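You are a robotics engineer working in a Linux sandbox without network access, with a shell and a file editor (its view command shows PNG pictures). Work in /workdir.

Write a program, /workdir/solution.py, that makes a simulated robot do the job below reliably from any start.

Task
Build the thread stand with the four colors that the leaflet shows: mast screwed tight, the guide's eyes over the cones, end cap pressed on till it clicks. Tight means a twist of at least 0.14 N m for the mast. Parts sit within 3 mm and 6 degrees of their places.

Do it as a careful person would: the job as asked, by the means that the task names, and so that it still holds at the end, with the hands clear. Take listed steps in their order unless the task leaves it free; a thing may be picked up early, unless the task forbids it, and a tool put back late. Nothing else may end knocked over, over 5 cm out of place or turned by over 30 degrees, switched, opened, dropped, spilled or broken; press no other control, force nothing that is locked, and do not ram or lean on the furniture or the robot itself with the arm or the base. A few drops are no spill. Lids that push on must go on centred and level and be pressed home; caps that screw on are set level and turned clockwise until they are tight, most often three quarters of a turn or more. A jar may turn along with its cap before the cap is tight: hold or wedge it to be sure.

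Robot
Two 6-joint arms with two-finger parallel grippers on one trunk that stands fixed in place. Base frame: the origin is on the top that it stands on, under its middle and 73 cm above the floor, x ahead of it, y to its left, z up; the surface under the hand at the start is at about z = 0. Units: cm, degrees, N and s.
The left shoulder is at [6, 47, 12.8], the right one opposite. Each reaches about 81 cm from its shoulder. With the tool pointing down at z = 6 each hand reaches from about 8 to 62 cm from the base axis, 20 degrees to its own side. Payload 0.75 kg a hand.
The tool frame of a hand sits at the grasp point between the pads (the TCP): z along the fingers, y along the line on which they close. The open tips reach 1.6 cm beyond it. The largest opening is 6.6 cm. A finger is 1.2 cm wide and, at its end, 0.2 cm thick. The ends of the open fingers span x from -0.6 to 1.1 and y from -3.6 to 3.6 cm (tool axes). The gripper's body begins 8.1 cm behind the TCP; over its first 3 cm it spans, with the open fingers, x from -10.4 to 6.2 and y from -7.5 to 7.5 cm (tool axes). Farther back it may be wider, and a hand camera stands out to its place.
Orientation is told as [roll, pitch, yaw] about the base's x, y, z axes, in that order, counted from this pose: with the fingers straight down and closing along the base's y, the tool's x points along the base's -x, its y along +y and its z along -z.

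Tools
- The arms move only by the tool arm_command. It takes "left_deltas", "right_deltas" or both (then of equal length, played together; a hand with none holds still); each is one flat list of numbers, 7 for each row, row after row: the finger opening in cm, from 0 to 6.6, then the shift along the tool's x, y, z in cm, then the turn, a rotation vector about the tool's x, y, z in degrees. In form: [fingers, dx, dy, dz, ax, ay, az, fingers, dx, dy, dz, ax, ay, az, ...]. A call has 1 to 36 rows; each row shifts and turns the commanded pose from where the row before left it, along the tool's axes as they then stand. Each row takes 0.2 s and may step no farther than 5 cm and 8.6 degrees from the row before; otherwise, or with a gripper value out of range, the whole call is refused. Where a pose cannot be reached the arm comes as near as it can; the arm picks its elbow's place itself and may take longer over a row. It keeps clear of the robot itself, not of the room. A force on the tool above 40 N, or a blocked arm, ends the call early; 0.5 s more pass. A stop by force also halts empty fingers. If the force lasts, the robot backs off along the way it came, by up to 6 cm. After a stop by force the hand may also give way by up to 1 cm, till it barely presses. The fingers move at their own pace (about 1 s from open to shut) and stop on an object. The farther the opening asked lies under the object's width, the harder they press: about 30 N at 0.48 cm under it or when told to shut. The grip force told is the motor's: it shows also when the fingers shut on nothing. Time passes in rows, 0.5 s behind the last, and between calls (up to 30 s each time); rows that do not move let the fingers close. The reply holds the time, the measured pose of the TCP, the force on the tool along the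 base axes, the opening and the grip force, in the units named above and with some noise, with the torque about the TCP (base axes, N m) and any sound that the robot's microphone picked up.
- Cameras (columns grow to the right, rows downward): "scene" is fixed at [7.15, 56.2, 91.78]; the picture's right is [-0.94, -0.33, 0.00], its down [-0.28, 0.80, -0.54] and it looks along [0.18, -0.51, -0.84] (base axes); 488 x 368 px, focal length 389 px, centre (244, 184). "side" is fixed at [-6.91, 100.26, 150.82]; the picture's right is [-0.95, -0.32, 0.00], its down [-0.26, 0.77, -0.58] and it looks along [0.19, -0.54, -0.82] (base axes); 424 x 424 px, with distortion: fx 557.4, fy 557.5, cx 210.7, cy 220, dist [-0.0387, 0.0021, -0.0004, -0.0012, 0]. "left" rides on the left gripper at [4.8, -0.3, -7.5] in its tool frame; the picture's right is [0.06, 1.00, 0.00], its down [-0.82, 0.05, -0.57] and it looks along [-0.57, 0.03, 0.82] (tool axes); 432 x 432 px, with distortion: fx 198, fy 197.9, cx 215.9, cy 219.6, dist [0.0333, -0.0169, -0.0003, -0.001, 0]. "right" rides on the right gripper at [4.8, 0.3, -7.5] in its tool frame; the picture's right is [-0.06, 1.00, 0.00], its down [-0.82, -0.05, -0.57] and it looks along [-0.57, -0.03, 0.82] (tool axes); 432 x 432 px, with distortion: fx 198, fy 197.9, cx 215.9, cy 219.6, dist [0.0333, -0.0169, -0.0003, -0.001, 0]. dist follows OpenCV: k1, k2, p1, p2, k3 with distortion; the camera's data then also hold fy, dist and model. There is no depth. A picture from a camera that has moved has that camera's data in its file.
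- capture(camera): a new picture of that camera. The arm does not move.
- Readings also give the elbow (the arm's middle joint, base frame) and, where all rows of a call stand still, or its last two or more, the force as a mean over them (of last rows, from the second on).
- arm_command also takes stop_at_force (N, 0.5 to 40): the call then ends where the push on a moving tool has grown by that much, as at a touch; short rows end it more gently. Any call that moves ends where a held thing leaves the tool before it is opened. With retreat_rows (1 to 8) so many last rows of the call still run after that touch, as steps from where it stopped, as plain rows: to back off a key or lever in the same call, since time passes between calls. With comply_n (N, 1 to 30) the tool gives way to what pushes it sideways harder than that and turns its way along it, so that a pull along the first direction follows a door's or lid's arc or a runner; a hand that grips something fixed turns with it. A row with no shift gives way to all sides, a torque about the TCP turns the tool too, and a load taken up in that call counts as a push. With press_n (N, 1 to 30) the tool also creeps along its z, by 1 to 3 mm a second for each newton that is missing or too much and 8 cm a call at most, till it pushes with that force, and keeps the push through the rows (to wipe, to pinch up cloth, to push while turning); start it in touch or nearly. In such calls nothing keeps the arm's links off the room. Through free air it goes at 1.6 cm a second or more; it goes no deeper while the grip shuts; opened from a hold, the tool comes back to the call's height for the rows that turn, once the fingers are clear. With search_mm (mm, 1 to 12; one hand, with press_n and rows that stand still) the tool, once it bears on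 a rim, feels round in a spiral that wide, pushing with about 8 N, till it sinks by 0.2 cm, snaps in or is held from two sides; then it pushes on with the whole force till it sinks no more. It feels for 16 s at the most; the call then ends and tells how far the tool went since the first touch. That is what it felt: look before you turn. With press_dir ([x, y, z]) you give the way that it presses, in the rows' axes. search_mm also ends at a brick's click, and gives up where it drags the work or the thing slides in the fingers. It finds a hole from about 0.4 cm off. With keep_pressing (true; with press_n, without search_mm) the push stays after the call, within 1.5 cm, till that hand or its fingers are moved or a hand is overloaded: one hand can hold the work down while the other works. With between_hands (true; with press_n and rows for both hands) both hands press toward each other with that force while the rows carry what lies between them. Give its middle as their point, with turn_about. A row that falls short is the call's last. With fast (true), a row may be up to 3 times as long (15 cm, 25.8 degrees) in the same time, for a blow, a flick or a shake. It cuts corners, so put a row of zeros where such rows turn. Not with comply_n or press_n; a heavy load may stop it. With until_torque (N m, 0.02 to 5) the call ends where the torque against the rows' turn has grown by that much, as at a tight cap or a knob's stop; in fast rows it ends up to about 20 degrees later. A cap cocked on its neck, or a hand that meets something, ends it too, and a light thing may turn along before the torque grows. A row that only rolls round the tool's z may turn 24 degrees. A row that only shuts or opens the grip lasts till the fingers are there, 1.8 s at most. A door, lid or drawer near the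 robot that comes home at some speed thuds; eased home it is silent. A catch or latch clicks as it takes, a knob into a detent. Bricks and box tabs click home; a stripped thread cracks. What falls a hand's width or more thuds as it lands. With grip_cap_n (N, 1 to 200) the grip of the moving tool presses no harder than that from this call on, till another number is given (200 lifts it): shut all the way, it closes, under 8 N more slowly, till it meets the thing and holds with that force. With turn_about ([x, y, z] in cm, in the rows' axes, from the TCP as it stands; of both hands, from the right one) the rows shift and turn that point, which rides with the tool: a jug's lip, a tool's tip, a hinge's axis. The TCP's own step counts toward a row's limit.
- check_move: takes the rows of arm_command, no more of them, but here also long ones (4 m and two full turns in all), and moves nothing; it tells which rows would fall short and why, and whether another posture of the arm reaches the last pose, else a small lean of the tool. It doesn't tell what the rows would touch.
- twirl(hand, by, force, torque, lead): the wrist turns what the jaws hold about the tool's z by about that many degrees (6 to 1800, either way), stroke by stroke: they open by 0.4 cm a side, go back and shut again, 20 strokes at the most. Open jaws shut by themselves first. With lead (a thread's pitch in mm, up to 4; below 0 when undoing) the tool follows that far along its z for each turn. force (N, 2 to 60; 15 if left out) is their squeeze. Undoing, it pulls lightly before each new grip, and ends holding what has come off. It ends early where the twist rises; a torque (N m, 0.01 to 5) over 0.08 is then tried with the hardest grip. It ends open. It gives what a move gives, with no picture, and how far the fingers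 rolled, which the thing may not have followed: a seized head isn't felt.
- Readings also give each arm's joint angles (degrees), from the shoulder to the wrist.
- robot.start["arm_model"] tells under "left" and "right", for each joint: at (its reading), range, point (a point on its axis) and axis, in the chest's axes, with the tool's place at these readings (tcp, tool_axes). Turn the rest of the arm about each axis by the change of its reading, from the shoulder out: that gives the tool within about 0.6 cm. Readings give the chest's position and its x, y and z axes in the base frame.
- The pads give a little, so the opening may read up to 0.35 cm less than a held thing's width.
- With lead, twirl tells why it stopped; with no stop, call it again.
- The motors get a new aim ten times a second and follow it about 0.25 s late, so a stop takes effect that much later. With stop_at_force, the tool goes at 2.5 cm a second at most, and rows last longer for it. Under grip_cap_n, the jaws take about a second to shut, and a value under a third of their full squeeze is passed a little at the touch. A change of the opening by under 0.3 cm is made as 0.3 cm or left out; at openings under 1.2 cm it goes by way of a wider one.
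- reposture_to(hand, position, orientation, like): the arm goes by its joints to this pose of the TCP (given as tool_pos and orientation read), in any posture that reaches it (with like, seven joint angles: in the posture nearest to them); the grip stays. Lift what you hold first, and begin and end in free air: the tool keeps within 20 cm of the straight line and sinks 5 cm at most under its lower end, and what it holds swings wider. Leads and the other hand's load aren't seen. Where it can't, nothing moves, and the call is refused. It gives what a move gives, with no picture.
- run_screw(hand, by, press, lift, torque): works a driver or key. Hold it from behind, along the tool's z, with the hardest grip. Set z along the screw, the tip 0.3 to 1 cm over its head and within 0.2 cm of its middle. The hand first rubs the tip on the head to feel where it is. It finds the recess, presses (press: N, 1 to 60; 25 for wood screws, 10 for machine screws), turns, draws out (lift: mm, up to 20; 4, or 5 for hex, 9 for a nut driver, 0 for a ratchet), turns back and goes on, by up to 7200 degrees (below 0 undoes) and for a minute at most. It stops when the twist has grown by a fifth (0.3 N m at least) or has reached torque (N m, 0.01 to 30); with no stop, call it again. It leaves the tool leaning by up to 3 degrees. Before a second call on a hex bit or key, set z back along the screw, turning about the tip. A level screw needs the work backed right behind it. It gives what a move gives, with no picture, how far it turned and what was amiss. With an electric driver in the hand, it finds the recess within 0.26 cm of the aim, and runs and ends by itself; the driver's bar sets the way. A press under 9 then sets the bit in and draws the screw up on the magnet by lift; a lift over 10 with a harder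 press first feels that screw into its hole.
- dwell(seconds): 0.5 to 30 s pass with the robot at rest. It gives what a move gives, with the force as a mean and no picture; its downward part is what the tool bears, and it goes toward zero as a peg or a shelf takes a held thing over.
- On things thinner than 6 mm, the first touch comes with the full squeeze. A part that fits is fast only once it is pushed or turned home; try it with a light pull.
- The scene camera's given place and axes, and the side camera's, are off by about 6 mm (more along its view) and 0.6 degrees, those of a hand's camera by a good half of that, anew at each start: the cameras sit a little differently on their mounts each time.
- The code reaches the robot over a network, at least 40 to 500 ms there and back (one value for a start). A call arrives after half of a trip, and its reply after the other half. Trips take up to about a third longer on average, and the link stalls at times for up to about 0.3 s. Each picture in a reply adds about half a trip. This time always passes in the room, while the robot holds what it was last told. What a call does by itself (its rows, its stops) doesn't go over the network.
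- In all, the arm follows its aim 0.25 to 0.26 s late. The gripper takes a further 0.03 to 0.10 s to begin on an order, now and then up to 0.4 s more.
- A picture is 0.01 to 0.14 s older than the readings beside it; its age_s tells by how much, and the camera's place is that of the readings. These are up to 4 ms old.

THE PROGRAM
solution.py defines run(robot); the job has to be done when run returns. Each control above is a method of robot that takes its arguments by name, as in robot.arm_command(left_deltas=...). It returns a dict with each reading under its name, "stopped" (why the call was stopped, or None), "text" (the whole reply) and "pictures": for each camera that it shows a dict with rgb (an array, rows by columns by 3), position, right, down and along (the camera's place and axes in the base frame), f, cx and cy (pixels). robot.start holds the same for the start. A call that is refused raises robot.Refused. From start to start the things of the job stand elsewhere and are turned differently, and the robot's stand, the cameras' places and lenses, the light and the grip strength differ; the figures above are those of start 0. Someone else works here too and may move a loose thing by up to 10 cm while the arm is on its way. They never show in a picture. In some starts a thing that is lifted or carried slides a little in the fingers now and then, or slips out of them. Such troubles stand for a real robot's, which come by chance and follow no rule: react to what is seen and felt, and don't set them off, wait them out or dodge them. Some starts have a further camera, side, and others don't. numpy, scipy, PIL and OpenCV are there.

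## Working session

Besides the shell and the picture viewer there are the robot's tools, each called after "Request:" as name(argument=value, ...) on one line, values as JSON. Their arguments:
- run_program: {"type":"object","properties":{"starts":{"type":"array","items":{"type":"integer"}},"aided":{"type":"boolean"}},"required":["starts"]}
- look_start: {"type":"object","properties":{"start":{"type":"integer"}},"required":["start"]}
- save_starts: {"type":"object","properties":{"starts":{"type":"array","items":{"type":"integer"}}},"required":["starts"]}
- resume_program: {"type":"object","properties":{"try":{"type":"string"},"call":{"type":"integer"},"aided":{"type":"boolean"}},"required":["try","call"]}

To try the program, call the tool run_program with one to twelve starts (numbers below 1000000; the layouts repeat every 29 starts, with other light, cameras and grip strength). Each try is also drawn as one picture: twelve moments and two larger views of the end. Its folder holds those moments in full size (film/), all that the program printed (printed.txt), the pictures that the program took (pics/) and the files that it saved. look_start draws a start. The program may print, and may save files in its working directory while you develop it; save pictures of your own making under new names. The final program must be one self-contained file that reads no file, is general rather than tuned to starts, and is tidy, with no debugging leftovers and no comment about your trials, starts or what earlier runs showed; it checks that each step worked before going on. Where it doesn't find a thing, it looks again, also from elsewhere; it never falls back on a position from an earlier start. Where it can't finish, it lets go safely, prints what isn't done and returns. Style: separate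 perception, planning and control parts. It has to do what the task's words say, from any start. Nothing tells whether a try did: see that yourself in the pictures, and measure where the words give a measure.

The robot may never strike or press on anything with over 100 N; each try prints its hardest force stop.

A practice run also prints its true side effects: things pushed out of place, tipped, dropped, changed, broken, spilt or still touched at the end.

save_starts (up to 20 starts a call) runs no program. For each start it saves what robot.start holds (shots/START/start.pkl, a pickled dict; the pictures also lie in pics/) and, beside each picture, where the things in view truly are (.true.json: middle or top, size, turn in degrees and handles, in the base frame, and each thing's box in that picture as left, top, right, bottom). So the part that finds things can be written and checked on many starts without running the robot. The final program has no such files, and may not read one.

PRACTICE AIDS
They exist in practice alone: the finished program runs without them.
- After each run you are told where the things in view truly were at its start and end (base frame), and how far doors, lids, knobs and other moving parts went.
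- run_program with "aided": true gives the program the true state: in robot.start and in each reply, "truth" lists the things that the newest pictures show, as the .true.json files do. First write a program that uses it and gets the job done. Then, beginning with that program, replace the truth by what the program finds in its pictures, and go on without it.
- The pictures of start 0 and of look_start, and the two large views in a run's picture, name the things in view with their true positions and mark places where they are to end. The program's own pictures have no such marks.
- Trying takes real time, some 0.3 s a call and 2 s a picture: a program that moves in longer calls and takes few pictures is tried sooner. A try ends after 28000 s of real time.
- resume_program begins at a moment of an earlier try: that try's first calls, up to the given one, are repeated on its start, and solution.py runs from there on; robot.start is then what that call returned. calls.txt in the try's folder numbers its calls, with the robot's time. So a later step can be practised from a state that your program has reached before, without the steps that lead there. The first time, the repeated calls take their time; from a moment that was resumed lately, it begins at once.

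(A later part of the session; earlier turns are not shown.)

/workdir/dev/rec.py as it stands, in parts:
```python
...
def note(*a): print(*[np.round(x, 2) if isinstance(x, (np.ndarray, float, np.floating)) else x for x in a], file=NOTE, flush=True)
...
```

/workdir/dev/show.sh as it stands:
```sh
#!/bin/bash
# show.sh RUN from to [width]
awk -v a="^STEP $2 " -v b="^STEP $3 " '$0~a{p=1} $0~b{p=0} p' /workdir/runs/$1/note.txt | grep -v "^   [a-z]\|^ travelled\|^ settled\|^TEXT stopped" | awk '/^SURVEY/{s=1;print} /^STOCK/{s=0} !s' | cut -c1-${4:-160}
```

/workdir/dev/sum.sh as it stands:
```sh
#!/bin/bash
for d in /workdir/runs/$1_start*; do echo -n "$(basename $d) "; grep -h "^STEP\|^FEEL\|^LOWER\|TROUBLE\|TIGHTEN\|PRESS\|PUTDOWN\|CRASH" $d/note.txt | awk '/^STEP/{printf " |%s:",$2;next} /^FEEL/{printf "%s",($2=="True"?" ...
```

Request:
run_program(starts=[5,11,15,19,23,7,28,12])

```text
start 5: the program ran to its end; ended at 669 s after 450 calls; force stops 0; side effects: none; picture: runs/035_start5/film.png
truly, at the start (base frame, cm): cone stand base middle [27.3, 2.3, 4.8], turned 92.0 degrees; cone holder middle [36.2, 44.4, 3.0], turned 6.0 degrees; cone holder middle [26.0, 32.8, 3.0], turned -90.0 degrees; cone holder middle [34.8, 24.0, 3.0], turned -90.0 degrees; cone holder middle [44.2, 26.0, 3.0], turned -127.0 degrees; blue thread cone middle [43.2, -24.9, 6.1], turned 41.0 degrees; white thread cone middle [26.0, -19.5, 6.1], turned -90.0 degrees; black thread cone middle [37.8, -38.8, 6.1], turned 123.0 degrees; beige thread cone middle [35.0, -19.5, 6.1], turned -90.0 degrees; thread guide middle [43.2, 2.0, 1.6], turned -90.0 degrees; mast middle [27.0, 41.8, 13.8], turned -90.0 degrees; end cap middle [43.9, 39.5, 1.9], turned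 -49.0 degrees; red thread cone middle [26.0, -28.5, 6.1], turned -90.0 degrees; green work board middle [34.5, 2.0, 0.5], turned -90.0 degrees; peg block middle [27.0, 41.8, 2.5], turned -90.0 degrees; leaflet middle [62.6, 5.2, 13.3], turned -89.0 degrees
truly, at the end (base frame, cm): cone stand base middle [27.2, 2.3, 4.8], turned 91.0 degrees; cone holder middle [29.4, 13.6, 4.6], turned 60.0 degrees; cone holder middle [29.6, 6.1, 4.6], turned -93.0 degrees; cone holder middle [30.0, -8.9, 4.6], turned -97.0 degrees; cone holder middle [29.8, -1.5, 4.6], turned -166.0 degrees; blue thread cone middle [30.1, -8.8, 8.1], turned 91.0 degrees; white thread cone middle [29.8, -1.4, 8.1], turned -78.0 degrees; black thread cone middle [29.6, 6.0, 8.1], turned 169.0 degrees; beige thread cone middle [29.5, 13.5, 8.1], turned -2.0 degrees; thread guide middle [26.3, 2.3, 24.4], turned 92.0 degrees; mast middle [23.5, 2.2, 15.0], turned -148.0 degrees; end cap middle [23.5, 2.2, 26.1], turned -73.0 degrees; red thread cone middle [26.0, -28.5, 6.1], turned -90.0 degrees; peg block middle [27.0, 41.8, 2.5], turned -90.0 degrees
The leaflet shows: blue, white, black, beige
end cap: the end cap is not where it was
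The thread stand is built.

start 11: the program ran to its end; ended at 800 s after 476 calls; force stops 0; side effects: none; picture: runs/035_start11/film.png
truly, at the start (base frame, cm): cone stand base middle [26.0, 1.6, 4.8], turned 72.0 degrees; cone holder middle [44.1, 36.6, 3.0], turned 103.0 degrees; cone holder middle [26.0, 32.8, 3.0], turned -90.0 degrees; cone holder middle [34.8, 24.0, 3.0], turned -90.0 degrees; cone holder middle [40.4, 46.6, 3.0], turned 80.0 degrees; blue thread cone middle [33.1, -32.3, 6.1], turned 99.0 degrees; white thread cone middle [43.6, -29.1, 6.1], turned -146.0 degrees; black thread cone middle [32.2, -41.6, 6.1], turned 92.0 degrees; beige thread cone middle [35.0, -19.5, 6.1], turned -90.0 degrees; thread guide middle [43.4, 4.7, 1.6], turned -93.0 degrees; mast middle [27.0, 41.8, 13.8], turned -90.0 degrees; end cap middle [41.5, 27.9, 1.9], turned 123.0 degrees; green work board middle [34.5, 2.0, 0.5], turned -90.0 degrees; red thread cone middle [26.0, -28.5, 6.1], turned -90.0 degrees; leaflet middle [62.7, 14.0, 13.3], turned -90.0 degrees; peg block middle [27.0, 41.8, 2.5], turned -90.0 degrees
truly, at the end (base frame, cm): cone stand base middle [26.0, 1.6, 4.8], turned 72.0 degrees; cone holder middle [27.2, -2.8, 4.6], turned 47.0 degrees; cone holder middle [31.9, 11.5, 4.6], turned 170.0 degrees; cone holder middle [24.9, -9.8, 4.6], turned -91.0 degrees; cone holder middle [29.6, 4.4, 4.6], turned 13.0 degrees; blue thread cone middle [25.0, -9.7, 8.1], turned 41.0 degrees; white thread cone middle [27.2, -2.7, 8.1], turned -104.0 degrees; black thread cone middle [29.7, 4.5, 8.1], turned 111.0 degrees; beige thread cone middle [31.8, 11.4, 8.1], turned -29.0 degrees; thread guide middle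 [25.2, 1.8, 24.4], turned 72.0 degrees; mast middle [22.5, 2.8, 15.0], turned -145.0 degrees; end cap middle [22.5, 2.8, 26.1], turned 99.0 degrees; red thread cone middle [26.0, -28.5, 6.1], turned -90.0 degrees; peg block middle [27.0, 41.8, 2.5], turned -90.0 degrees
The leaflet shows: blue, white, black, beige
blue cone: a blue cone is no longer where it was
The thread stand is built.

start 15: the program ran to its end; ended at 692 s after 453 calls; force stops 0; side effects: none; picture: runs/035_start15/film.png
truly, at the start (base frame, cm): cone stand base middle [23.1, 10.9, 4.7], turned -118.0 degrees; cone holder middle [26.0, 34.0, 3.0], turned -90.0 degrees; cone holder middle [26.0, 42.8, 3.0], turned -90.0 degrees; cone holder middle [34.8, 34.0, 3.0], turned -90.0 degrees; cone holder middle [45.1, 52.6, 3.0], turned 179.0 degrees; blue thread cone middle [43.0, -17.2, 6.1], turned 98.0 degrees; white thread cone middle [33.6, -30.8, 6.1], turned -76.0 degrees; black thread cone middle [26.0, -27.5, 6.1], turned -90.0 degrees; beige thread cone middle [35.0, -9.5, 6.1], turned -90.0 degrees; thread guide middle [43.2, 12.0, 1.6], turned -90.0 degrees; mast middle [27.0, 51.8, 13.8], turned -90.0 degrees; end cap middle [44.3, 47.2, 1.9], turned 6.0 degrees; red thread cone middle [26.0, -18.5, 6.1], turned -90.0 degrees; green work board middle [34.5, 12.0, 0.5], turned -90.0 degrees; leaflet middle [60.4, 24.9, 13.3], turned -90.0 degrees; peg block middle [27.0, 51.8, 2.5], turned -90.0 degrees
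truly, at the end (base frame, cm): cone stand base middle [23.0, 10.9, 4.7], turned -118.0 degrees; cone holder middle [22.5, 15.3, 4.4], turned -129.0 degrees; cone holder middle [15.6, 2.0, 3.9], turned 153.0 degrees; cone holder middle [25.9, 22.0, 4.6], turned -128.0 degrees; cone holder middle [19.0, 8.7, 4.1], turned 61.0 degrees; blue thread cone middle [25.6, 22.1, 8.2], turned 117.0 degrees; white thread cone middle [22.2, 15.1, 7.9], turned -23.0 degrees; black thread cone middle [18.6, 8.6, 7.7], turned -60.0 degrees; beige thread cone middle [15.2, 2.0, 7.4], turned -67.0 degrees; thread guide middle [22.3, 10.4, 24.2], turned -117.0 degrees; mast middle [25.5, 9.1, 15.0], turned -166.0 degrees; end cap middle [24.7, 9.1, 26.2], turned -145.0 degrees; red thread cone middle [26.0, -18.5, 6.1], turned -90.0 degrees; peg block middle [27.0, 51.8, 2.5], turned -90.0 degrees; green work board middle [34.5, 12.0, 0.5], turned -90.0 degrees; leaflet middle [60.4, 24.9, 13.3], turned -90.0 degrees
The leaflet shows: blue, white, black, beige
white cone: a white cone is no longer where it was
The thread stand is built.

start 19: the program ran to its end; ended at 649 s after 442 calls; force stops 0; side effects: none; picture: runs/035_start19/film.png
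truly, at the start (base frame, cm): cone stand base middle [22.7, 2.4, 4.8], turned 84.0 degrees; cone holder middle [42.1, 38.2, 3.0], turned 125.0 degrees; cone holder middle [42.6, 30.7, 3.0], turned -177.0 degrees; cone holder middle [34.8, 24.0, 3.0], turned -90.0 degrees; cone holder middle [34.8, 32.8, 3.0], turned -90.0 degrees; blue thread cone middle [31.6, -42.0, 6.1], turned 153.0 degrees; white thread cone middle [42.9, -31.0, 6.1], turned 126.0 degrees; black thread cone middle [46.8, -21.3, 6.1], turned 153.0 degrees; beige thread cone middle [35.0, -19.5, 6.1], turned -90.0 degrees; thread guide middle [36.4, 3.0, 1.6], turned 91.0 degrees; mast middle [27.0, 41.8, 13.8], turned -90.0 degrees; end cap middle [40.3, 48.3, 1.4], turned 100.0 degrees; green work board middle [34.5, 2.0, 0.5], turned -90.0 degrees; red thread cone middle [26.0, -28.5, 6.1], turned -90.0 degrees; leaflet middle [61.8, 13.1, 13.3], turned -91.0 degrees; peg block middle [27.0, 41.8, 2.5], turned -90.0 degrees
truly, at the end (base frame, cm): cone stand base middle [22.6, 2.4, 4.8], turned 84.0 degrees; cone holder middle [25.5, 5.9, 4.6], turned 77.0 degrees; cone holder middle [24.7, -1.5, 4.6], turned 155.0 degrees; cone holder middle [23.9, -9.1, 4.6], turned -100.0 degrees; cone holder middle [26.3, 13.3, 4.6], turned -122.0 degrees; blue thread cone middle [23.8, -9.1, 8.1], turned -154.0 degrees; white thread cone middle [24.8, -1.5, 8.1], turned 168.0 degrees; black thread cone middle [25.6, 5.9, 8.1], turned -178.0 degrees; beige thread cone middle [26.3, 13.2, 8.1], turned -67.0 degrees; thread guide middle [21.7, 2.6, 24.4], turned 85.0 degrees; mast middle [18.9, 2.8, 15.0], turned -140.0 degrees; end cap middle [18.9, 2.8, 26.1], turned 13.0 degrees; red thread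 cone middle [26.0, -28.5, 6.1], turned -90.0 degrees; peg block middle [27.0, 41.8, 2.5], turned -90.0 degrees
The leaflet shows: blue, white, black, beige
The thread stand is built.

start 23: the program ran to its end; ended at 735 s after 495 calls; force stops 0; side effects: none; picture: runs/035_start23/film.png
truly, at the start (base frame, cm): cone stand base middle [23.2, 13.8, 4.8], turned 92.0 degrees; cone holder middle [46.6, 40.0, 3.0], turned -82.0 degrees; cone holder middle [26.7, 42.3, 3.0], turned -90.0 degrees; cone holder middle [34.2, 7.7, 3.0], turned 111.0 degrees; cone holder middle [43.1, 50.6, 3.0], turned 76.0 degrees; blue thread cone middle [36.4, -27.6, 6.1], turned 59.0 degrees; white thread cone middle [26.2, -10.0, 6.1], turned -90.0 degrees; black thread cone middle [42.4, -13.9, 6.1], turned -176.0 degrees; beige thread cone middle [35.2, -10.0, 6.1], turned -90.0 degrees; thread guide middle [43.6, 11.4, 1.6], turned -90.0 degrees; mast middle [27.7, 51.3, 13.8], turned -90.0 degrees; end cap middle [36.5, 56.4, 1.9], turned 156.0 degrees; red thread cone middle [26.2, -19.0, 6.1], turned -90.0 degrees; green work board middle [34.9, 11.5, 0.5], turned -90.0 degrees; leaflet middle [62.2, 15.8, 13.3], turned -93.0 degrees; peg block middle [27.7, 51.3, 2.5], turned -90.0 degrees
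truly, at the end (base frame, cm): cone stand base middle [23.2, 13.7, 4.8], turned 92.0 degrees; cone holder middle [25.8, 10.1, 4.6], turned -157.0 degrees; cone holder middle [25.2, 25.0, 4.6], turned -176.0 degrees; cone holder middle [25.6, 17.5, 4.6], turned 29.0 degrees; cone holder middle [26.1, 2.7, 4.6], turned 16.0 degrees; blue thread cone middle [26.2, 2.8, 8.1], turned 153.0 degrees; white thread cone middle [25.8, 10.1, 8.1], turned -91.0 degrees; black thread cone middle [25.7, 17.5, 8.1], turned -72.0 degrees; beige thread cone middle [25.2, 24.9, 8.1], turned -81.0 degrees; thread guide middle [22.3, 13.8, 24.4], turned 92.0 degrees; mast middle [19.5, 13.6, 15.0], turned -165.0 degrees; end cap middle [19.5, 13.6, 26.1], turned 108.0 degrees; red thread cone middle [26.2, -19.0, 6.1], turned -90.0 degrees; peg block middle [27.7, 51.3, 2.5], turned -90.0 degrees; green work board middle [34.9, 11.5, 0.5], turned -90.0 degrees
The leaflet shows: blue, white, black, beige
cone holder: a cone holder is no longer where it was
The thread stand is built.

start 7: the program ran to its end; ended at 758 s after 501 calls; force stops 0; side effects: none; picture: runs/035_start7/film.png
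truly, at the start (base frame, cm): cone stand base middle [23.4, -0.5, 4.6], turned 130.0 degrees; cone holder middle [34.1, 29.3, 3.0], turned 51.0 degrees; cone holder middle [35.3, 48.0, 2.7], turned -73.0 degrees; cone holder middle [34.3, 21.2, 3.0], turned -3.0 degrees; cone holder middle [44.5, 42.9, 3.0], turned -34.0 degrees; blue thread cone middle [45.9, -24.8, 6.1], turned -13.0 degrees; white thread cone middle [31.3, -40.4, 6.1], turned -1.0 degrees; black thread cone middle [40.0, -37.7, 6.1], turned -162.0 degrees; beige thread cone middle [35.7, -19.8, 6.1], turned -89.0 degrees; thread guide middle [44.4, 23.1, 1.6], turned 91.0 degrees; mast middle [27.1, 41.4, 13.8], turned -89.0 degrees; end cap middle [33.1, 39.1, 1.9], turned -123.0 degrees; red thread cone middle [26.8, -28.9, 6.1], turned -89.0 degrees; green work board middle [35.0, 1.7, 0.5], turned -89.0 degrees; leaflet middle [61.9, 15.3, 13.3], turned -85.0 degrees; peg block middle [27.1, 41.4, 2.5], turned -89.0 degrees
truly, at the end (base frame, cm): cone stand base middle [23.2, -0.6, 4.6], turned 131.0 degrees; cone holder middle [27.5, -1.8, 4.4], turned 51.0 degrees; cone holder middle [17.5, 9.5, 4.1], turned -174.0 degrees; cone holder middle [32.5, -7.4, 4.6], turned -18.0 degrees; cone holder middle [22.6, 3.9, 4.3], turned -92.0 degrees; blue thread cone middle [32.4, -7.5, 8.2], turned 34.0 degrees; white thread cone middle [27.5, -1.6, 8.0], turned 87.0 degrees; black thread cone middle [22.6, 3.9, 7.8], turned -65.0 degrees; beige thread cone middle [17.4, 9.6, 7.7], turned -43.0 degrees; thread guide middle [21.9, -1.2, 24.1], turned 131.0 degrees; mast middle [20.1, -3.0, 14.6], turned -143.0 degrees; end cap middle [19.7, -3.0, 25.8], turned 167.0 degrees; red thread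 cone middle [26.9, -28.9, 6.1], turned -89.0 degrees; peg block middle [27.1, 41.4, 2.5], turned -89.0 degrees
The leaflet shows: blue, white, black, beige
cone holder: a cone holder is no longer where it was
The thread stand is built.

start 28: the program ran to its end; ended at 821 s after 528 calls; force stops 0; side effects: none; picture: runs/035_start28/film.png
truly, at the start (base frame, cm): cone stand base middle [29.8, 2.0, 4.8], turned -90.0 degrees; cone holder middle [43.4, 36.1, 3.0], turned 151.0 degrees; cone holder middle [44.5, 26.9, 3.0], turned 18.0 degrees; cone holder middle [34.8, 24.0, 3.0], turned -90.0 degrees; cone holder middle [35.2, 39.7, 3.0], turned -168.0 degrees; blue thread cone middle [35.0, -28.5, 6.1], turned -90.0 degrees; white thread cone middle [43.2, -25.5, 6.1], turned 67.0 degrees; black thread cone middle [38.6, -37.6, 6.1], turned 7.0 degrees; beige thread cone middle [35.0, -19.5, 6.1], turned -90.0 degrees; thread guide middle [43.2, 2.0, 1.6], turned -90.0 degrees; mast middle [27.0, 41.8, 13.8], turned -90.0 degrees; end cap middle [24.0, 50.3, 1.0], turned 131.0 degrees; green work board middle [34.5, 2.0, 0.5], turned -90.0 degrees; red thread cone middle [26.0, -28.5, 6.1], turned -90.0 degrees; leaflet middle [60.0, 18.5, 13.3], turned -89.0 degrees; peg block middle [27.0, 41.8, 2.5], turned -90.0 degrees
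truly, at the end (base frame, cm): cone stand base middle [29.8, 2.0, 4.8], turned -90.0 degrees; cone holder middle [27.4, 5.8, 4.6], turned 137.0 degrees; cone holder middle [27.3, -1.7, 4.6], turned 7.0 degrees; cone holder middle [27.4, 13.3, 4.6], turned -108.0 degrees; cone holder middle [27.3, -9.2, 4.6], turned -38.0 degrees; blue thread cone middle [27.4, 13.4, 8.1], turned -94.0 degrees; white thread cone middle [27.4, 5.9, 8.1], turned 95.0 degrees; black thread cone middle [27.3, -1.6, 8.1], turned 51.0 degrees; beige thread cone middle [27.2, -9.2, 8.1], turned -83.0 degrees; thread guide middle [30.6, 1.9, 24.4], turned -88.0 degrees; mast middle [33.5, 2.0, 15.0], turned -133.0 degrees; end cap middle [33.5, 2.0, 26.1], turned 147.0 degrees; red thread cone middle [26.0, -28.5, 6.1], turned -90.0 degrees; peg block middle [27.0, 41.8, 2.5], turned -90.0 degrees
The leaflet shows: blue, white, black, beige
cone holder: a cone holder is no longer where it was
The thread stand is built.

start 12: the program ran to its end; ended at 960 s after 534 calls; force stops 0; side effects: none; picture: runs/035_start12/film.png
truly, at the start (base frame, cm): cone stand base middle [29.8, 2.0, 4.8], turned -90.0 degrees; cone holder middle [26.0, 24.0, 3.0], turned -90.0 degrees; cone holder middle [42.1, 43.2, 3.0], turned 26.0 degrees; cone holder middle [35.5, 22.0, 3.0], turned -144.0 degrees; cone holder middle [46.2, 25.2, 3.0], turned -173.0 degrees; blue thread cone middle [38.5, -28.1, 6.1], turned -62.0 degrees; white thread cone middle [26.0, -19.5, 6.1], turned -90.0 degrees; black thread cone middle [38.6, -38.5, 6.1], turned -50.0 degrees; beige thread cone middle [34.3, -18.1, 6.1], turned 76.0 degrees; thread guide middle [43.2, 2.0, 1.6],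 turned -90.0 degrees; mast middle [27.0, 41.8, 13.8], turned -90.0 degrees; end cap middle [47.3, 32.9, 1.9], turned -36.0 degrees; red thread cone middle [26.0, -28.5, 6.1], turned -90.0 degrees; green work board middle [34.5, 2.0, 0.5], turned -90.0 degrees; peg block middle [27.0, 41.8, 2.5], turned -90.0 degrees; leaflet middle [62.1, 6.5, 13.3], turned -93.0 degrees
truly, at the end (base frame, cm): cone stand base middle [29.8, 2.0, 4.8], turned -90.0 degrees; cone holder middle [27.3, 5.8, 4.6], turned -101.0 degrees; cone holder middle [27.3, 13.2, 4.6], turned -18.0 degrees; cone holder middle [27.3, -1.7, 4.6], turned -144.0 degrees; cone holder middle [27.3, -9.2, 4.6], turned 158.0 degrees; blue thread cone middle [27.4, 13.3, 8.1], turned -162.0 degrees; white thread cone middle [27.3, 5.9, 8.1], turned -69.0 degrees; black thread cone middle [27.4, -1.5, 8.1], turned 0.0 degrees; beige thread cone middle [27.3, -9.1, 8.1], turned 101.0 degrees; thread guide middle [30.6, 2.0, 24.4], turned -90.0 degrees; mast middle [33.5, 2.0, 15.0], turned -136.0 degrees; end cap middle [33.5, 2.0, 26.1], turned -95.0 degrees; red thread cone middle [26.0, -28.5, 6.1], turned -90.0 degrees; peg block middle [27.0, 41.8, 2.5], turned -90.0 degrees
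The leaflet shows: blue, white, black, beige
cone holder: a cone holder is no longer where it was
The thread stand is built.
```

```bash
cd /workdir; dev/sum.sh 035; for s in 5 11 15 19 23 7 28 12; do echo "== $s"; awk '/^DOME/{p=1} /^ALIGN/{p=0} p' runs/035_start$s/note.txt | grep -v "^   [a-z]\|^ travelled" | awk '/^SURVEY/{s=1;print} /^STOCK/{s=0} !s' | grep -B1 "refit end\|^FEEL\|TEXT\|TROUBLE" | grep -v "refit base\|^--" | cut -c1-150 | tail -7; done
```

```text
035_start11  |0:-+ |1:+ |2:+ |3:+ |4:!+ |5:+ |6:-+ |7:>+ |8:+TT |9:>+ |10:+-PT CALLS 476 MB 267 cpu 77.56
      1 TROUBLE a blue cone is no longer where it was ['pick', 'look', 'check']
035_start12  |0:+ |1:!+ |2:+ |3:-+ |4:--+ |5:+ |6:+ |7:+ |8:---+TT |9:>+ |10:-+-PT CALLS 534 MB 275 cpu 60.86
      1 TROUBLE a cone holder is no longer where it was ['pick', 'look', 'check']
035_start15  |0:+ |1:+ |2:+ |3:+ |4:>+ |5:!+ |6:+ |7:+ |8:-+TT |9:+ |10:+-PT CALLS 453 MB 275 cpu 71.23
      1 TROUBLE a white cone is no longer where it was ['pick', 'look', 'check']
035_start19  |0:+ |1:+ |2:+ |3:+ |4:+ |5:+ |6:+ |7:>+ |8:-+TT |9:>+ |10:+-PT CALLS 442 MB 268 cpu 60.81
035_start23  |0:+ |1:!+ |2:+ |3:+ |4:-+ |5:+ |6:>+ |7:+ |8:--+TT |9:+ |10:+-PT CALLS 495 MB 267 cpu 62.06
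      1 TROUBLE a cone holder is no longer where it was ['pick', 'look', 'check']
035_start28  |0:+ |1:+ |2:!-+ |3:+ |4:+ |5:-+ |6:+ |7:+ |8:----+TT |9:>-+ |10:+-PT CALLS 528 MB 274 cpu 64.75
      1 TROUBLE a cone holder is no longer where it was ['pick', 'look', 'check']
035_start5  |0:+ |1:+ |2:+ |3:+ |4:+ |5:+ |6:+ |7:>+ |8:+TT |9:>+ |10:+!-PT CALLS 450 MB 267 cpu 55.13
      1 TROUBLE the end cap is not where it was ['persist', 'do', 'press_cap']
035_start7  |0:+ |1:!+ |2:+ |3:+ |4:+ |5:+ |6:+ |7:+ |8:----+TT |9:>+ |10:+-PT CALLS 501 MB 268 cpu 81.93
      1 TROUBLE a cone holder is no longer where it was ['pick', 'look', 'check']
== 5
 refit end cap v99 1 p[23.    3.08 25.42] t1.8/157 y-25.8 moved [0. 0. 0.] 0.79/11 0.95/19 FAILED
TROUBLE the end cap is not where it was ['outer', 'persist', 'do', 'outer', 'press_cap']
 refit end cap v116 1 p[23.93  2.12 24.96] t0.8/-155 y-25.3 moved [0.48 0.17 0.04] 0.97/39 
  #443 658.5s  l n1 [23.52, 1.91, 28.83] [0.3, -11.9, -66.2] F[-2.7, 3.7, 9.7] T[-0.07, 0.02, -0.01] g0.00/25 
FEEL False off [ 0.   -0.08] h [1.02 0.55 0.33 0.31 0.3  0.27 0.27 0.26] side [0.2  0.07 0.16 0.05 0.06 0.05 0.08 0.01] Fz 9.7
  #444 659.7s  l n3 [23.48, 1.96, 28.74] [-0.1, -11.5, -66.2] F[-1.9, 1.5, 15.7] T[-0.01, -0.08, 0.03] g0.00/24 
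TEXT heard: snap
== 11
 refit end cap v118 1 p[22.79  2.5  25.13] t0.1/94 y-26.9 moved [-0.02  0.02  0.05] 0.98/40 
  #465 780.9s  l n1 [23.06, 2.6, 28.86] [1.9, -9.0, -67.8] F[1.9, -3.5, 17.6] T[0.26, 0.13, -0.03] g0.00/18 
FEEL False off [-0.01  0.02] h [0.97 0.64 0.48 0.23 0.19 0.18 0.19 0.18 0.17] side [0.13 0.05 0.06 0.09 0.09 0.07 0.01 0.03 0.01] Fz 17.6
  #467 783.6s  l n3 [23.04, 2.66, 28.74] [1.7, -8.7, -67.8] F[0.4, -1.3, 23.2] T[0.28, 0.12, 0.0] g0.00/18 
TEXT heard: snap
== 15
 refit end cap v114 1 p[24.34  9.05 24.9 ] t5.1/-180 y-152.1 moved [ 0.06  0.04 -0.02] 0.97/39 
  #446 680.0s  l n1 [24.01, 8.02, 28.77] [4.4, -5.6, -70.5] F[1.6, 1.0, 15.2] T[0.26, 0.17, -0.05] g0.00/26 
TEXT heard: snap
  #447 680.8s  l n1 [24.02, 8.01, 28.77] [4.2, -5.6, -70.5] F[2.0, -2.8, 20.0] T[0.43, 0.07, 0.02] g0.00/26 
FEEL False off [0.11 0.07] h [0.62 0.41 0.39 0.37 0.36 0.32 0.26 0.26] side [0.21 0.11 0.11 0.11 0.1  0.08 0.13 0.13] Fz 20.0
== 19
 refit end cap v101 1 p[19.02  2.74 25.18] t0.3/1 y-93.9 moved [-0.02 -0.01  0.05] 0.97/38 
  #432 632.0s  l n1 [19.29, 2.81, 28.93] [-0.1, -9.8, -72.4] F[-1.4, 8.3, 5.9] T[-0.09, 0.09, 0.0] g0.00/17 
FEEL False off [-0.04  0.01] h [0.98 0.6  0.18 0.15 0.15 0.15 0.14 0.14] side [0.07 0.04 0.06 0.06 0.06 0.07 0.04 0.06] Fz 5.9
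  #433 633.2s  l n3 [19.22, 2.9, 28.8] [0.0, -9.2, -72.5] F[-1.2, -1.6, 17.9] T[0.14, 0.04, 0.02] g0.00/18 
TEXT heard: snap
== 23
 refit end cap v118 1 p[18.97 13.48 25.09] t0.1/2 y-45.7 moved [-0.02 -0.   -0.  ] 0.96/27 
  #484 718.0s  l n1 [19.24, 12.64, 28.8] [1.9, -2.6, -67.2] F[-1.9, 0.7, 12.1] T[0.18, 0.24, -0.01] g0.00/23 
TEXT heard: snap
FEEL False off [-0.08  0.02] h [1.1  0.74 0.47 0.29 0.17 0.13 0.13 0.05] side [0.1  0.09 0.12 0.07 0.12 0.08 0.08 0.06] Fz 12.1
== 7
 refit end cap v120 1 p[20.14 -3.08 24.66] t1.7/-176 y-71.3 moved [-0.09  0.19 -0.07] 0.97/38 
  #490 740.6s  r n1 [19.96, -2.48, 28.55] [-4.0, -10.8, 69.3] F[-1.2, 0.1, 12.5] T[0.19, 0.11, 0.08] g0.00/16 
FEEL False off [-0.06  0.03] h [1.14 0.87 0.53 0.34 0.34 0.36 0.35 0.34 0.33] side [0.04 0.08 0.1  0.08 0.07 0.1  0.08 0.07 0.05] Fz 12.5
  #492 743.1s  r n3 [19.85, -2.52, 28.41] [-3.7, -10.5, 69.3] F[-1.8, 0.7, 20.5] T[0.16, 0.05, 0.05] g0.00/16 
TEXT heard: snap
== 28
 refit end cap v124 1 p[32.97  2.02 25.01] t0.7/-154 y11.2 moved [-0.09 -0.14 -0.03] 0.98/45 
  #520 808.3s  l n1 [33.28, 1.59, 29.35] [-1.3, -22.5, -69.4] F[-1.6, 2.9, 6.3] T[0.22, 0.04, 0.03] g0.00/24 
FEEL False off [0.04 0.05] h [0.35 0.35 0.36 0.35 0.29 0.29] side [0.09 0.18 0.12 0.01 0.07 0.04] Fz 6.3
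  #522 810.9s  l n3 [33.26, 1.69, 29.19] [-0.9, -21.8, -69.6] F[2.3, -3.8, 19.9] T[0.19, 0.15, -0.02] g0.00/24 
TEXT heard: snap
== 12
 refit end cap v122 1 p[33.56  1.81 25.03] t0.7/-158 y-60.6 moved [ 0.03 -0.   -0.02] 0.98/44 
  #522 936.9s  l n1 [33.59, 1.8, 28.93] [1.2, -20.4, -62.2] F[1.8, -0.8, 10.2] T[0.22, 0.03, -0.04] g0.00/23 
FEEL False off [0.06 0.09] h [0.54 0.43 0.34 0.31 0.28 0.28 0.28 0.28] side [0.05 0.14 0.08 0.12 0.11 0.1  0.11 0.1 ] Fz 10.2
  #525 941.5s  l n3 [33.6, 1.89, 28.78] [1.3, -19.8, -62.1] F[-1.7, 3.6, 15.4] T[-0.28, -0.03, 0.01] g0.00/23 
TEXT heard: snap
```

```bash
cd /workdir; dev/show.sh 035_start5 10 11 170 | grep -v "^  #" | head -50
```

```text
STEP 10 end cap MB 267
INSPECTED p[44.09 39.67  0.88] t0.0/178 y-0.0
PICK end cap left lean 10 p[44.09 39.67  0.88] t0.0/178 y-0.0 q [ 10.  11. 117.   2.  42.  -8.]
 refit end cap v93 1 p[44.11 39.66  0.88] t0.0/146 y-0.0 moved [ 0.02 -0.01 -0.01] 0.94/44 
 load v94 slid [-0.14 -0.05  0.16] turned [-0.06  0.17 -0.02] 0.97/36   g2.07
INSERT left q [70. 19. 56. -5. 95. 27.]
 load v95 slid [-0.02 -0.02 -0.02] turned [ 0.22  0.33 -0.05] 0.95/36   g2.07
 refit base v95 1 p[27.57  2.29  0.88] t0.0/-150 y91.7 moved [ 0.01 -0.06  0.  ] 0.85/97 
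 refit thread guide v95 1 p[23.79  2.2  23.65] t3.9/1 y91.9 moved [0.03 0.04 0.03] 0.97/175 
FEEL True off [-0.03 -0.03] h [ 1.02  0.75  0.55  0.22 -0.1  -0.13 -0.3  -0.37 -0.85] side [0.3  0.01 0.06 0.1  0.05 0.05 0.05 0.04 0.06] Fz -1.3
 load v96 slid [0.02 0.06 0.01] turned [-0.37 -0.03  0.04] 0.97/38   g2.07
 load v97 slid [ 0.02 -0.02 -0.01] turned [ 0.04  0.05 -0.05] 0.97/37   g2.07
LOWER True [-0.01 -0.02  0.05] F [  5.3 -12.    5.4]
 refit end cap v98 1 p[23.93  2.12 25.  ] t0.1/7 y-25.5 moved [ 0.04 -0.08 -0.05] 0.98/46 
 refit base v98 1 p[27.57  2.29  0.88] t0.0/-138 y91.8 moved [ 0. -0.  0.] 0.84/95 
SEATED end cap p[-0.06 -0.1  -0.03] t0.1/-85 y-117.2
DOME
 refit base v99 1 p[27.37  2.93  1.42] t1.9/158 y91.4 moved [-0.2   0.64  0.53] 0.65/45 0.90/61 
 refit end cap v99 1 p[23.    3.08 25.42] t1.8/157 y-25.8 moved [0. 0. 0.] 0.79/11 0.95/19 FAILED
TROUBLE the end cap is not where it was ['outer', 'persist', 'do', 'outer', 'press_cap']
SURVEY 0
STOCK 15 board [34.92  2.13  0.36] 
SEATED end cap p[-0.06 -0.1  -0.03] t0.1/-85 y-117.2
DOME
 refit base v116 1 p[27.59  2.35  0.89] t1.3/-156 y91.9 moved [ 0.07 -0.03 -0.47] 0.65/49 0.71/53 
 refit end cap v116 1 p[23.93  2.12 24.96] t0.8/-155 y-25.3 moved [0.48 0.17 0.04] 0.97/39 
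FEEL False off [ 0.   -0.08] h [1.02 0.55 0.33 0.31 0.3  0.27 0.27 0.26] side [0.2  0.07 0.16 0.05 0.06 0.05 0.08 0.01] Fz 9.7
TEXT heard: snap
PRESS True
ALIGN
 refit base v117 1 p[27.63  2.32  0.88] t0.0/-143 y91.9 moved [ 0.03 -0.03 -0.  ] 0.95/96 
 refit thread guide v117 1 p[23.8   2.2  23.84] t3.4/3 y92.8 moved [-0.05 -0.01  0.19] 0.98/196 
ALIGNED p[ 0.01  3.83 22.96] t3.4/-89 y1.0
CALLS 450 MB 267 cpu 55.13
```

```bash
cd /workdir; cat dev/t61.py; for s in 7 28 12; do echo "== $s"; dev/show.sh 035_start$s 8 9 190 | grep -v "^  #" | grep "FEEL\|AIMED\|load\|blind\|LOWER\|THREAD" | sed 's/ h \[.*side/ side/; s/side \[.*\]//' | cut -c1-110; done
```

```text
from S import *
def marked(v,parts,sc=1.15,gain=1.3):
    im=bgr(v,sc,gain); carried=v.carried
    for p in parts+carried:
        if p.shape in (LEAFLET,PEG_BLOCK) or np.linalg.norm(p.middle-v.pose.p)>30: continue
        others=[q for q in parts if q is not p]; v.carried=[] if p in carried else carried
        if p.shape in CONES.values() and p.seat or p.shape is HOLDER and p.seat: continue
        for P,nr,ins,ex in outlines(v,p.shape,p.pose,blockers(v,others,None if p.shape is BASE else p.pose(p.shape.pieces[0].mean(0))),[]):
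            uv=v.project(P); off,q=find_edges(v,uv,nr,ins,2); ok=(abs(off)<1)&(q>.3)
            for m,col in ((ok,(0,255,0)),(~ok&(q>.3),(0,0,255)),(q<=.3,(255,0,255))):
                for u in uv[m]: cv2.circle(im,tuple(np.round((u+.5)*sc-.5).astype(int)),1,col,-1)
    v.carried=carried
    return im
if __name__=='__main__':
  ims=[]
  for a in sys.argv[1:]:
    run,idx=a.split(':'); L,V=load(run)
    for i in map(int,idx.split(',')):
        v=V[i]; im=marked(v,v.parts); cv2.putText(im,str(i),(5,20),0,.7,(0,255,255),2); ims.append(im)
  while len(ims)%3: ims.append(ims[0]*0)
  cv2.imwrite('/workdir/v/m.png',np.vstack([np.hstack(ims[i:i+3]) for i in range(0,len(ims),3)]))
== 7
 load v84 slid [-0.07 -0.25  0.04] turned [-0.66  0.13  0.17] 0.97/73 WIDE  g2.50
 blind v85 g2.50
 load v86 slid [-0.07 -0.    0.05] turned [-0.09  0.03  0.02] 0.87/65 WIDE  g2.50
FEEL False off [-0.03  0.02]  Fz -2.8
 blind v87 g2.50
 load v88 slid [ 0.03 -0.01 -0.05] turned [ 0.26 -2.25 -0.09] 0.96/72 WIDE  g2.50
AIMED [0.04 0.   0.  ]
FEEL False off [ 0.03 -0.05]  Fz 3.3
 blind v89 g2.50
 load v90 slid [-0.05 -0.01 -0.03] turned [ 0.27  0.86 -0.04] 0.82/23 WIDE  g2.50
FEEL False off [ 0.01 -0.18]  Fz 2.2
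 blind v91 g2.50
 load v92 slid [ 0.07  0.01 -0.04] turned [-0.21 -2.44 -0.03] 0.94/68 WIDE  g2.50
AIMED [0.   0.04 0.  ]
FEEL False off [ 0.05 -0.05]  Fz 13.3
 blind v93 g2.50
 load v94 slid [-0.01 -0.01  0.01] turned [ 0.3   0.54 -0.05] 0.86/63 WIDE  g2.50
AIMED [-0.04  0.08  0.  ]
FEEL True off [-0.07  0.04]  Fz -3.8
 blind v95 g2.50
 blind v96 g2.50
LOWER True [0.1  0.36 0.02] F [  2.9 -10.3   5.4]
THREAD [  2.8   -1.15 -79.76] [-0.   -0.05 -0.  ] [-0.18 -0.18  0.07]
== 28
 load v86 slid [-0.03  0.1   0.06] turned [ 0.27  0.12 -0.07] 0.99/77 WIDE  g2.48
 blind v87 g2.48
 load v88 slid [ 0.05 -0.03 -0.05] turned [ 0.04  0.14 -0.01] 0.92/71 WIDE  g2.48
FEEL False off [ 0.15 -0.18]  Fz 4.3
 blind v89 g2.48
 load v90 slid [-0.02  0.    0.02] turned [-0.25  0.49  0.06] 0.83/63 WIDE  g2.48
FEEL False off [-0.02  0.1 ]  Fz 5.5
 blind v91 g2.48
 load v92 slid [-0.03  0.01  0.  ] turned [ 0.13  0.03 -0.03] 0.83/63 WIDE  g2.48
AIMED [ 0.   -0.04  0.  ]
FEEL False off [-0.16  0.02]  Fz -2.6
 blind v93 g2.48
 load v94 slid [ 0.02 -0.01 -0.04] turned [ 0.02 -1.11  0.  ] 0.93/71 WIDE  g2.48
AIMED [0.04 0.   0.  ]
FEEL False off [0.05 0.02]  Fz 4.1
 blind v95 g2.48
 load v96 slid [ 0.02  0.02 -0.  ] turned [-0.08 -0.02  0.02] 0.97/75 WIDE  g2.48
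AIMED [ 0.   -0.04  0.  ]
FEEL True off [-0.03 -0.01]  Fz -2.6
 blind v97 g2.48
 blind v98 g2.48
LOWER True [ 0.09  0.35 -0.05] F [  7.2 -10.9   5.4]
THREAD [  1.16  -1.13 -89.9 ] [-0.03  0.01  0.02] [ 0.08 -0.11  0.06]
== 12
 load v87 slid [-0.08 -0.08  0.  ] turned [-0.22  0.08  0.05] 0.99/70 WIDE  g2.45
 blind v88 g2.45
 load v89 slid [-0.03 -0.05 -0.02] turned [ 0.12  0.08 -0.03] 0.92/67 WIDE  g2.45
FEEL False off [ 0.18 -0.14]  Fz 9.1
 blind v90 g2.45
 load v91 slid [-0.05  0.03  0.04] turned [ 0.1   0.31 -0.03] 0.95/71 WIDE  g2.45
FEEL False off [0.16 0.02]  Fz 5.5
 blind v92 g2.45
 load v93 slid [ 0.06 -0.04 -0.01] turned [ 0.08  0.25 -0.02] 0.88/65 WIDE  g2.45
AIMED [-0.04  0.    0.  ]
FEEL False off [0.01 0.15]  Fz 0.2
 blind v94 g2.45
 load v95 slid [-0.01  0.01  0.01] turned [ 0.04  0.16 -0.01] 0.92/69 WIDE  g2.45
AIMED [-0.04 -0.04  0.  ]
FEEL True off [-0.11  0.12]  Fz 3.5
 blind v96 g2.45
 blind v97 g2.45
LOWER True [ 0.1   0.06 -0.07] F [ 0.2 -0.1 -0.7]
THREAD [  0.5    0.61 -79.58] [ 0.04 -0.01 -0.  ] [0.22 0.02 0.06]
```

```bash
cd /workdir/dev; python3 t61.py 035_start5:98,99,116
```

```text
(no output)
```

View /workdir/v/m.png

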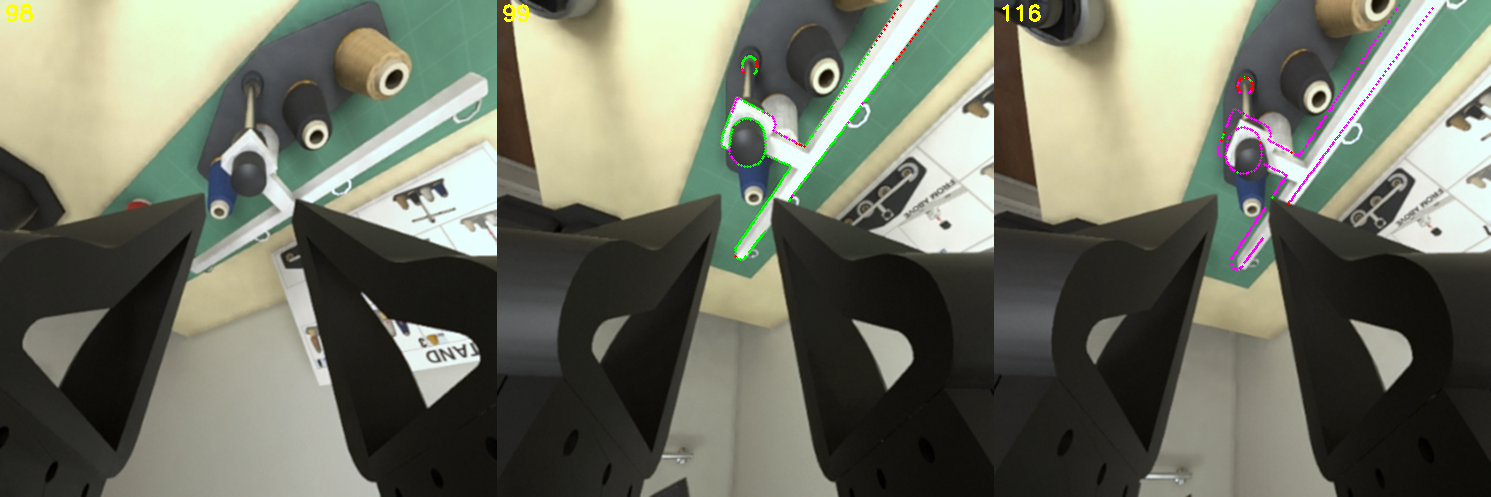

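```bash
cd /workdir; python3 - <<'E'
import glob,re,numpy as np
n=0
for f in sorted(glob.glob('runs/03[0345]_start*/note.txt')):
    step=None
    for l in open(f):
        if l.startswith('STEP'): step=l.split()[1]
        if l.startswith(' refit base'):
            n+=1
            m=np.array(re.findall(r'\[([^\]]*)\]',l)[1].split(),float)
            if abs(m[2])>.12 or np.hypot(*m[:2])>.45 or 'FAILED' in l: print(f[5:-9],step,l[12:].strip()[:120])
print(n)
E
```

```text
030_start4 9 v91 1 p[26.37  1.21  0.86] t0.2/-163 y-76.3 moved [0. 0. 0.] 0.00/0 0.00/0 FAILED
030_start4 9 v92 1 p[26.37  1.21  0.86] t0.2/-163 y-76.3 moved [0. 0. 0.] 0.00/0 0.00/0 FAILED
030_start4 9 v93 1 p[26.37  1.21  0.86] t0.2/-163 y-76.3 moved [0. 0. 0.] 0.00/0 0.00/0 FAILED
030_start4 9 v94 1 p[26.37  1.21  0.86] t0.2/-163 y-76.3 moved [0. 0. 0.] 0.00/0 0.00/0 FAILED
030_start4 9 v95 1 p[26.37  1.21  0.86] t0.2/-163 y-76.3 moved [0. 0. 0.] 0.00/0 0.00/0 FAILED
030_start4 9 v96 1 p[26.37  1.21  0.86] t0.2/-163 y-76.3 moved [0. 0. 0.] 0.00/0 0.00/0 FAILED
030_start4 9 v97 1 p[26.37  1.21  0.86] t0.2/-163 y-76.3 moved [0. 0. 0.] 0.00/0 0.00/0 FAILED
030_start4 9 v98 1 p[26.37  1.21  0.86] t0.2/-163 y-76.3 moved [0. 0. 0.] 0.00/0 0.00/0 FAILED
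030_start4 9 v99 1 p[26.37  1.21  0.86] t0.2/-163 y-76.3 moved [0. 0. 0.] 0.00/0 0.00/0 FAILED
030_start4 9 v100 1 p[26.37  1.21  0.86] t0.2/-163 y-76.3 moved [0. 0. 0.] 0.00/0 0.00/0 FAILED
030_start4 9 v102 1 p[26.37  1.21  0.86] t0.2/-163 y-76.3 moved [0. 0. 0.] 0.96/23 0.96/23 FAILED
030_start7 9 v73 1 p[23.79 -0.69  0.65] t2.0/-175 y130.2 moved [0. 0. 0.] 0.00/0 0.00/0 FAILED
030_start7 9 v74 1 p[23.79 -0.69  0.65] t2.0/-175 y130.2 moved [0. 0. 0.] 0.00/0 0.00/0 FAILED
030_start7 9 v75 1 p[23.79 -0.69  0.65] t2.0/-175 y130.2 moved [0. 0. 0.] 0.00/0 0.00/0 FAILED
030_start7 9 v84 1 p[23.76 -0.68  0.64] t2.0/-175 y130.0 moved [0. 0. 0.] 0.00/0 0.00/0 FAILED
030_start7 9 v85 1 p[23.76 -0.68  0.64] t2.0/-175 y130.0 moved [0. 0. 0.] 0.00/0 0.00/0 FAILED
030_start7 9 v86 1 p[23.76 -0.68  0.64] t2.0/-175 y130.0 moved [0. 0. 0.] 0.00/0 0.00/0 FAILED
030_start7 9 v95 1 p[23.76 -0.67  0.64] t2.0/-175 y130.0 moved [0. 0. 0.] 0.00/0 0.00/0 FAILED
030_start7 9 v96 1 p[23.76 -0.67  0.64] t2.0/-175 y130.0 moved [0. 0. 0.] 0.00/0 0.00/0 FAILED
030_start7 9 v97 1 p[23.76 -0.67  0.64] t2.0/-175 y130.0 moved [0. 0. 0.] 0.00/0 0.00/0 FAILED
030_start7 9 v106 1 p[23.76 -0.65  0.63] t2.0/-175 y130.1 moved [0. 0. 0.] 0.00/0 0.00/0 FAILED
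030_start7 9 v107 1 p[23.76 -0.65  0.63] t2.0/-175 y130.1 moved [0. 0. 0.] 0.00/0 0.00/0 FAILED
030_start7 9 v108 1 p[23.76 -0.65  0.63] t2.0/-175 y130.1 moved [0. 0. 0.] 0.00/0 0.00/0 FAILED
030_start7 9 v117 1 p[23.76 -0.67  0.63] t2.0/-175 y130.0 moved [0. 0. 0.] 0.00/0 0.00/0 FAILED
030_start7 9 v118 1 p[23.76 -0.67  0.63] t2.0/-175 y130.0 moved [0. 0. 0.] 0.00/0 0.00/0 FAILED
030_start7 9 v119 1 p[23.76 -0.67  0.63] t2.0/-175 y130.0 moved [0. 0. 0.] 0.00/0 0.00/0 FAILED
030_start7 9 v120 1 p[23.76 -0.67  0.63] t2.0/-175 y130.0 moved [0. 0. 0.] 0.00/0 0.00/0 FAILED
034_start23 8 v75 6 p[22.65 13.63  0.87] t0.4/-162 y92.4 moved [0. 0. 0.] 0.08/44 0.08/44 FAILED
034_start26 8 v88 1 p[22.52  8.72  0.8 ] t3.4/-163 y112.9 moved [-0.52 -0.01 -0.01] 0.96/107
034_start5 8 v68 1 p[27.62  2.15  1.25] t0.7/-145 y92.0 moved [-0.08 -0.21  0.39] 0.76/64 0.93/77
035_start5 10 v99 1 p[27.37  2.93  1.42] t1.9/158 y91.4 moved [-0.2   0.64  0.53] 0.65/45 0.90/61
035_start5 10 v106 7 p[27.53  2.37  1.36] t1.9/157 y91.3 moved [ 0.16 -0.56 -0.06] 0.82/429
035_start5 10 v116 1 p[27.59  2.35  0.89] t1.3/-156 y91.9 moved [ 0.07 -0.03 -0.47] 0.65/49 0.71/53
1163
```

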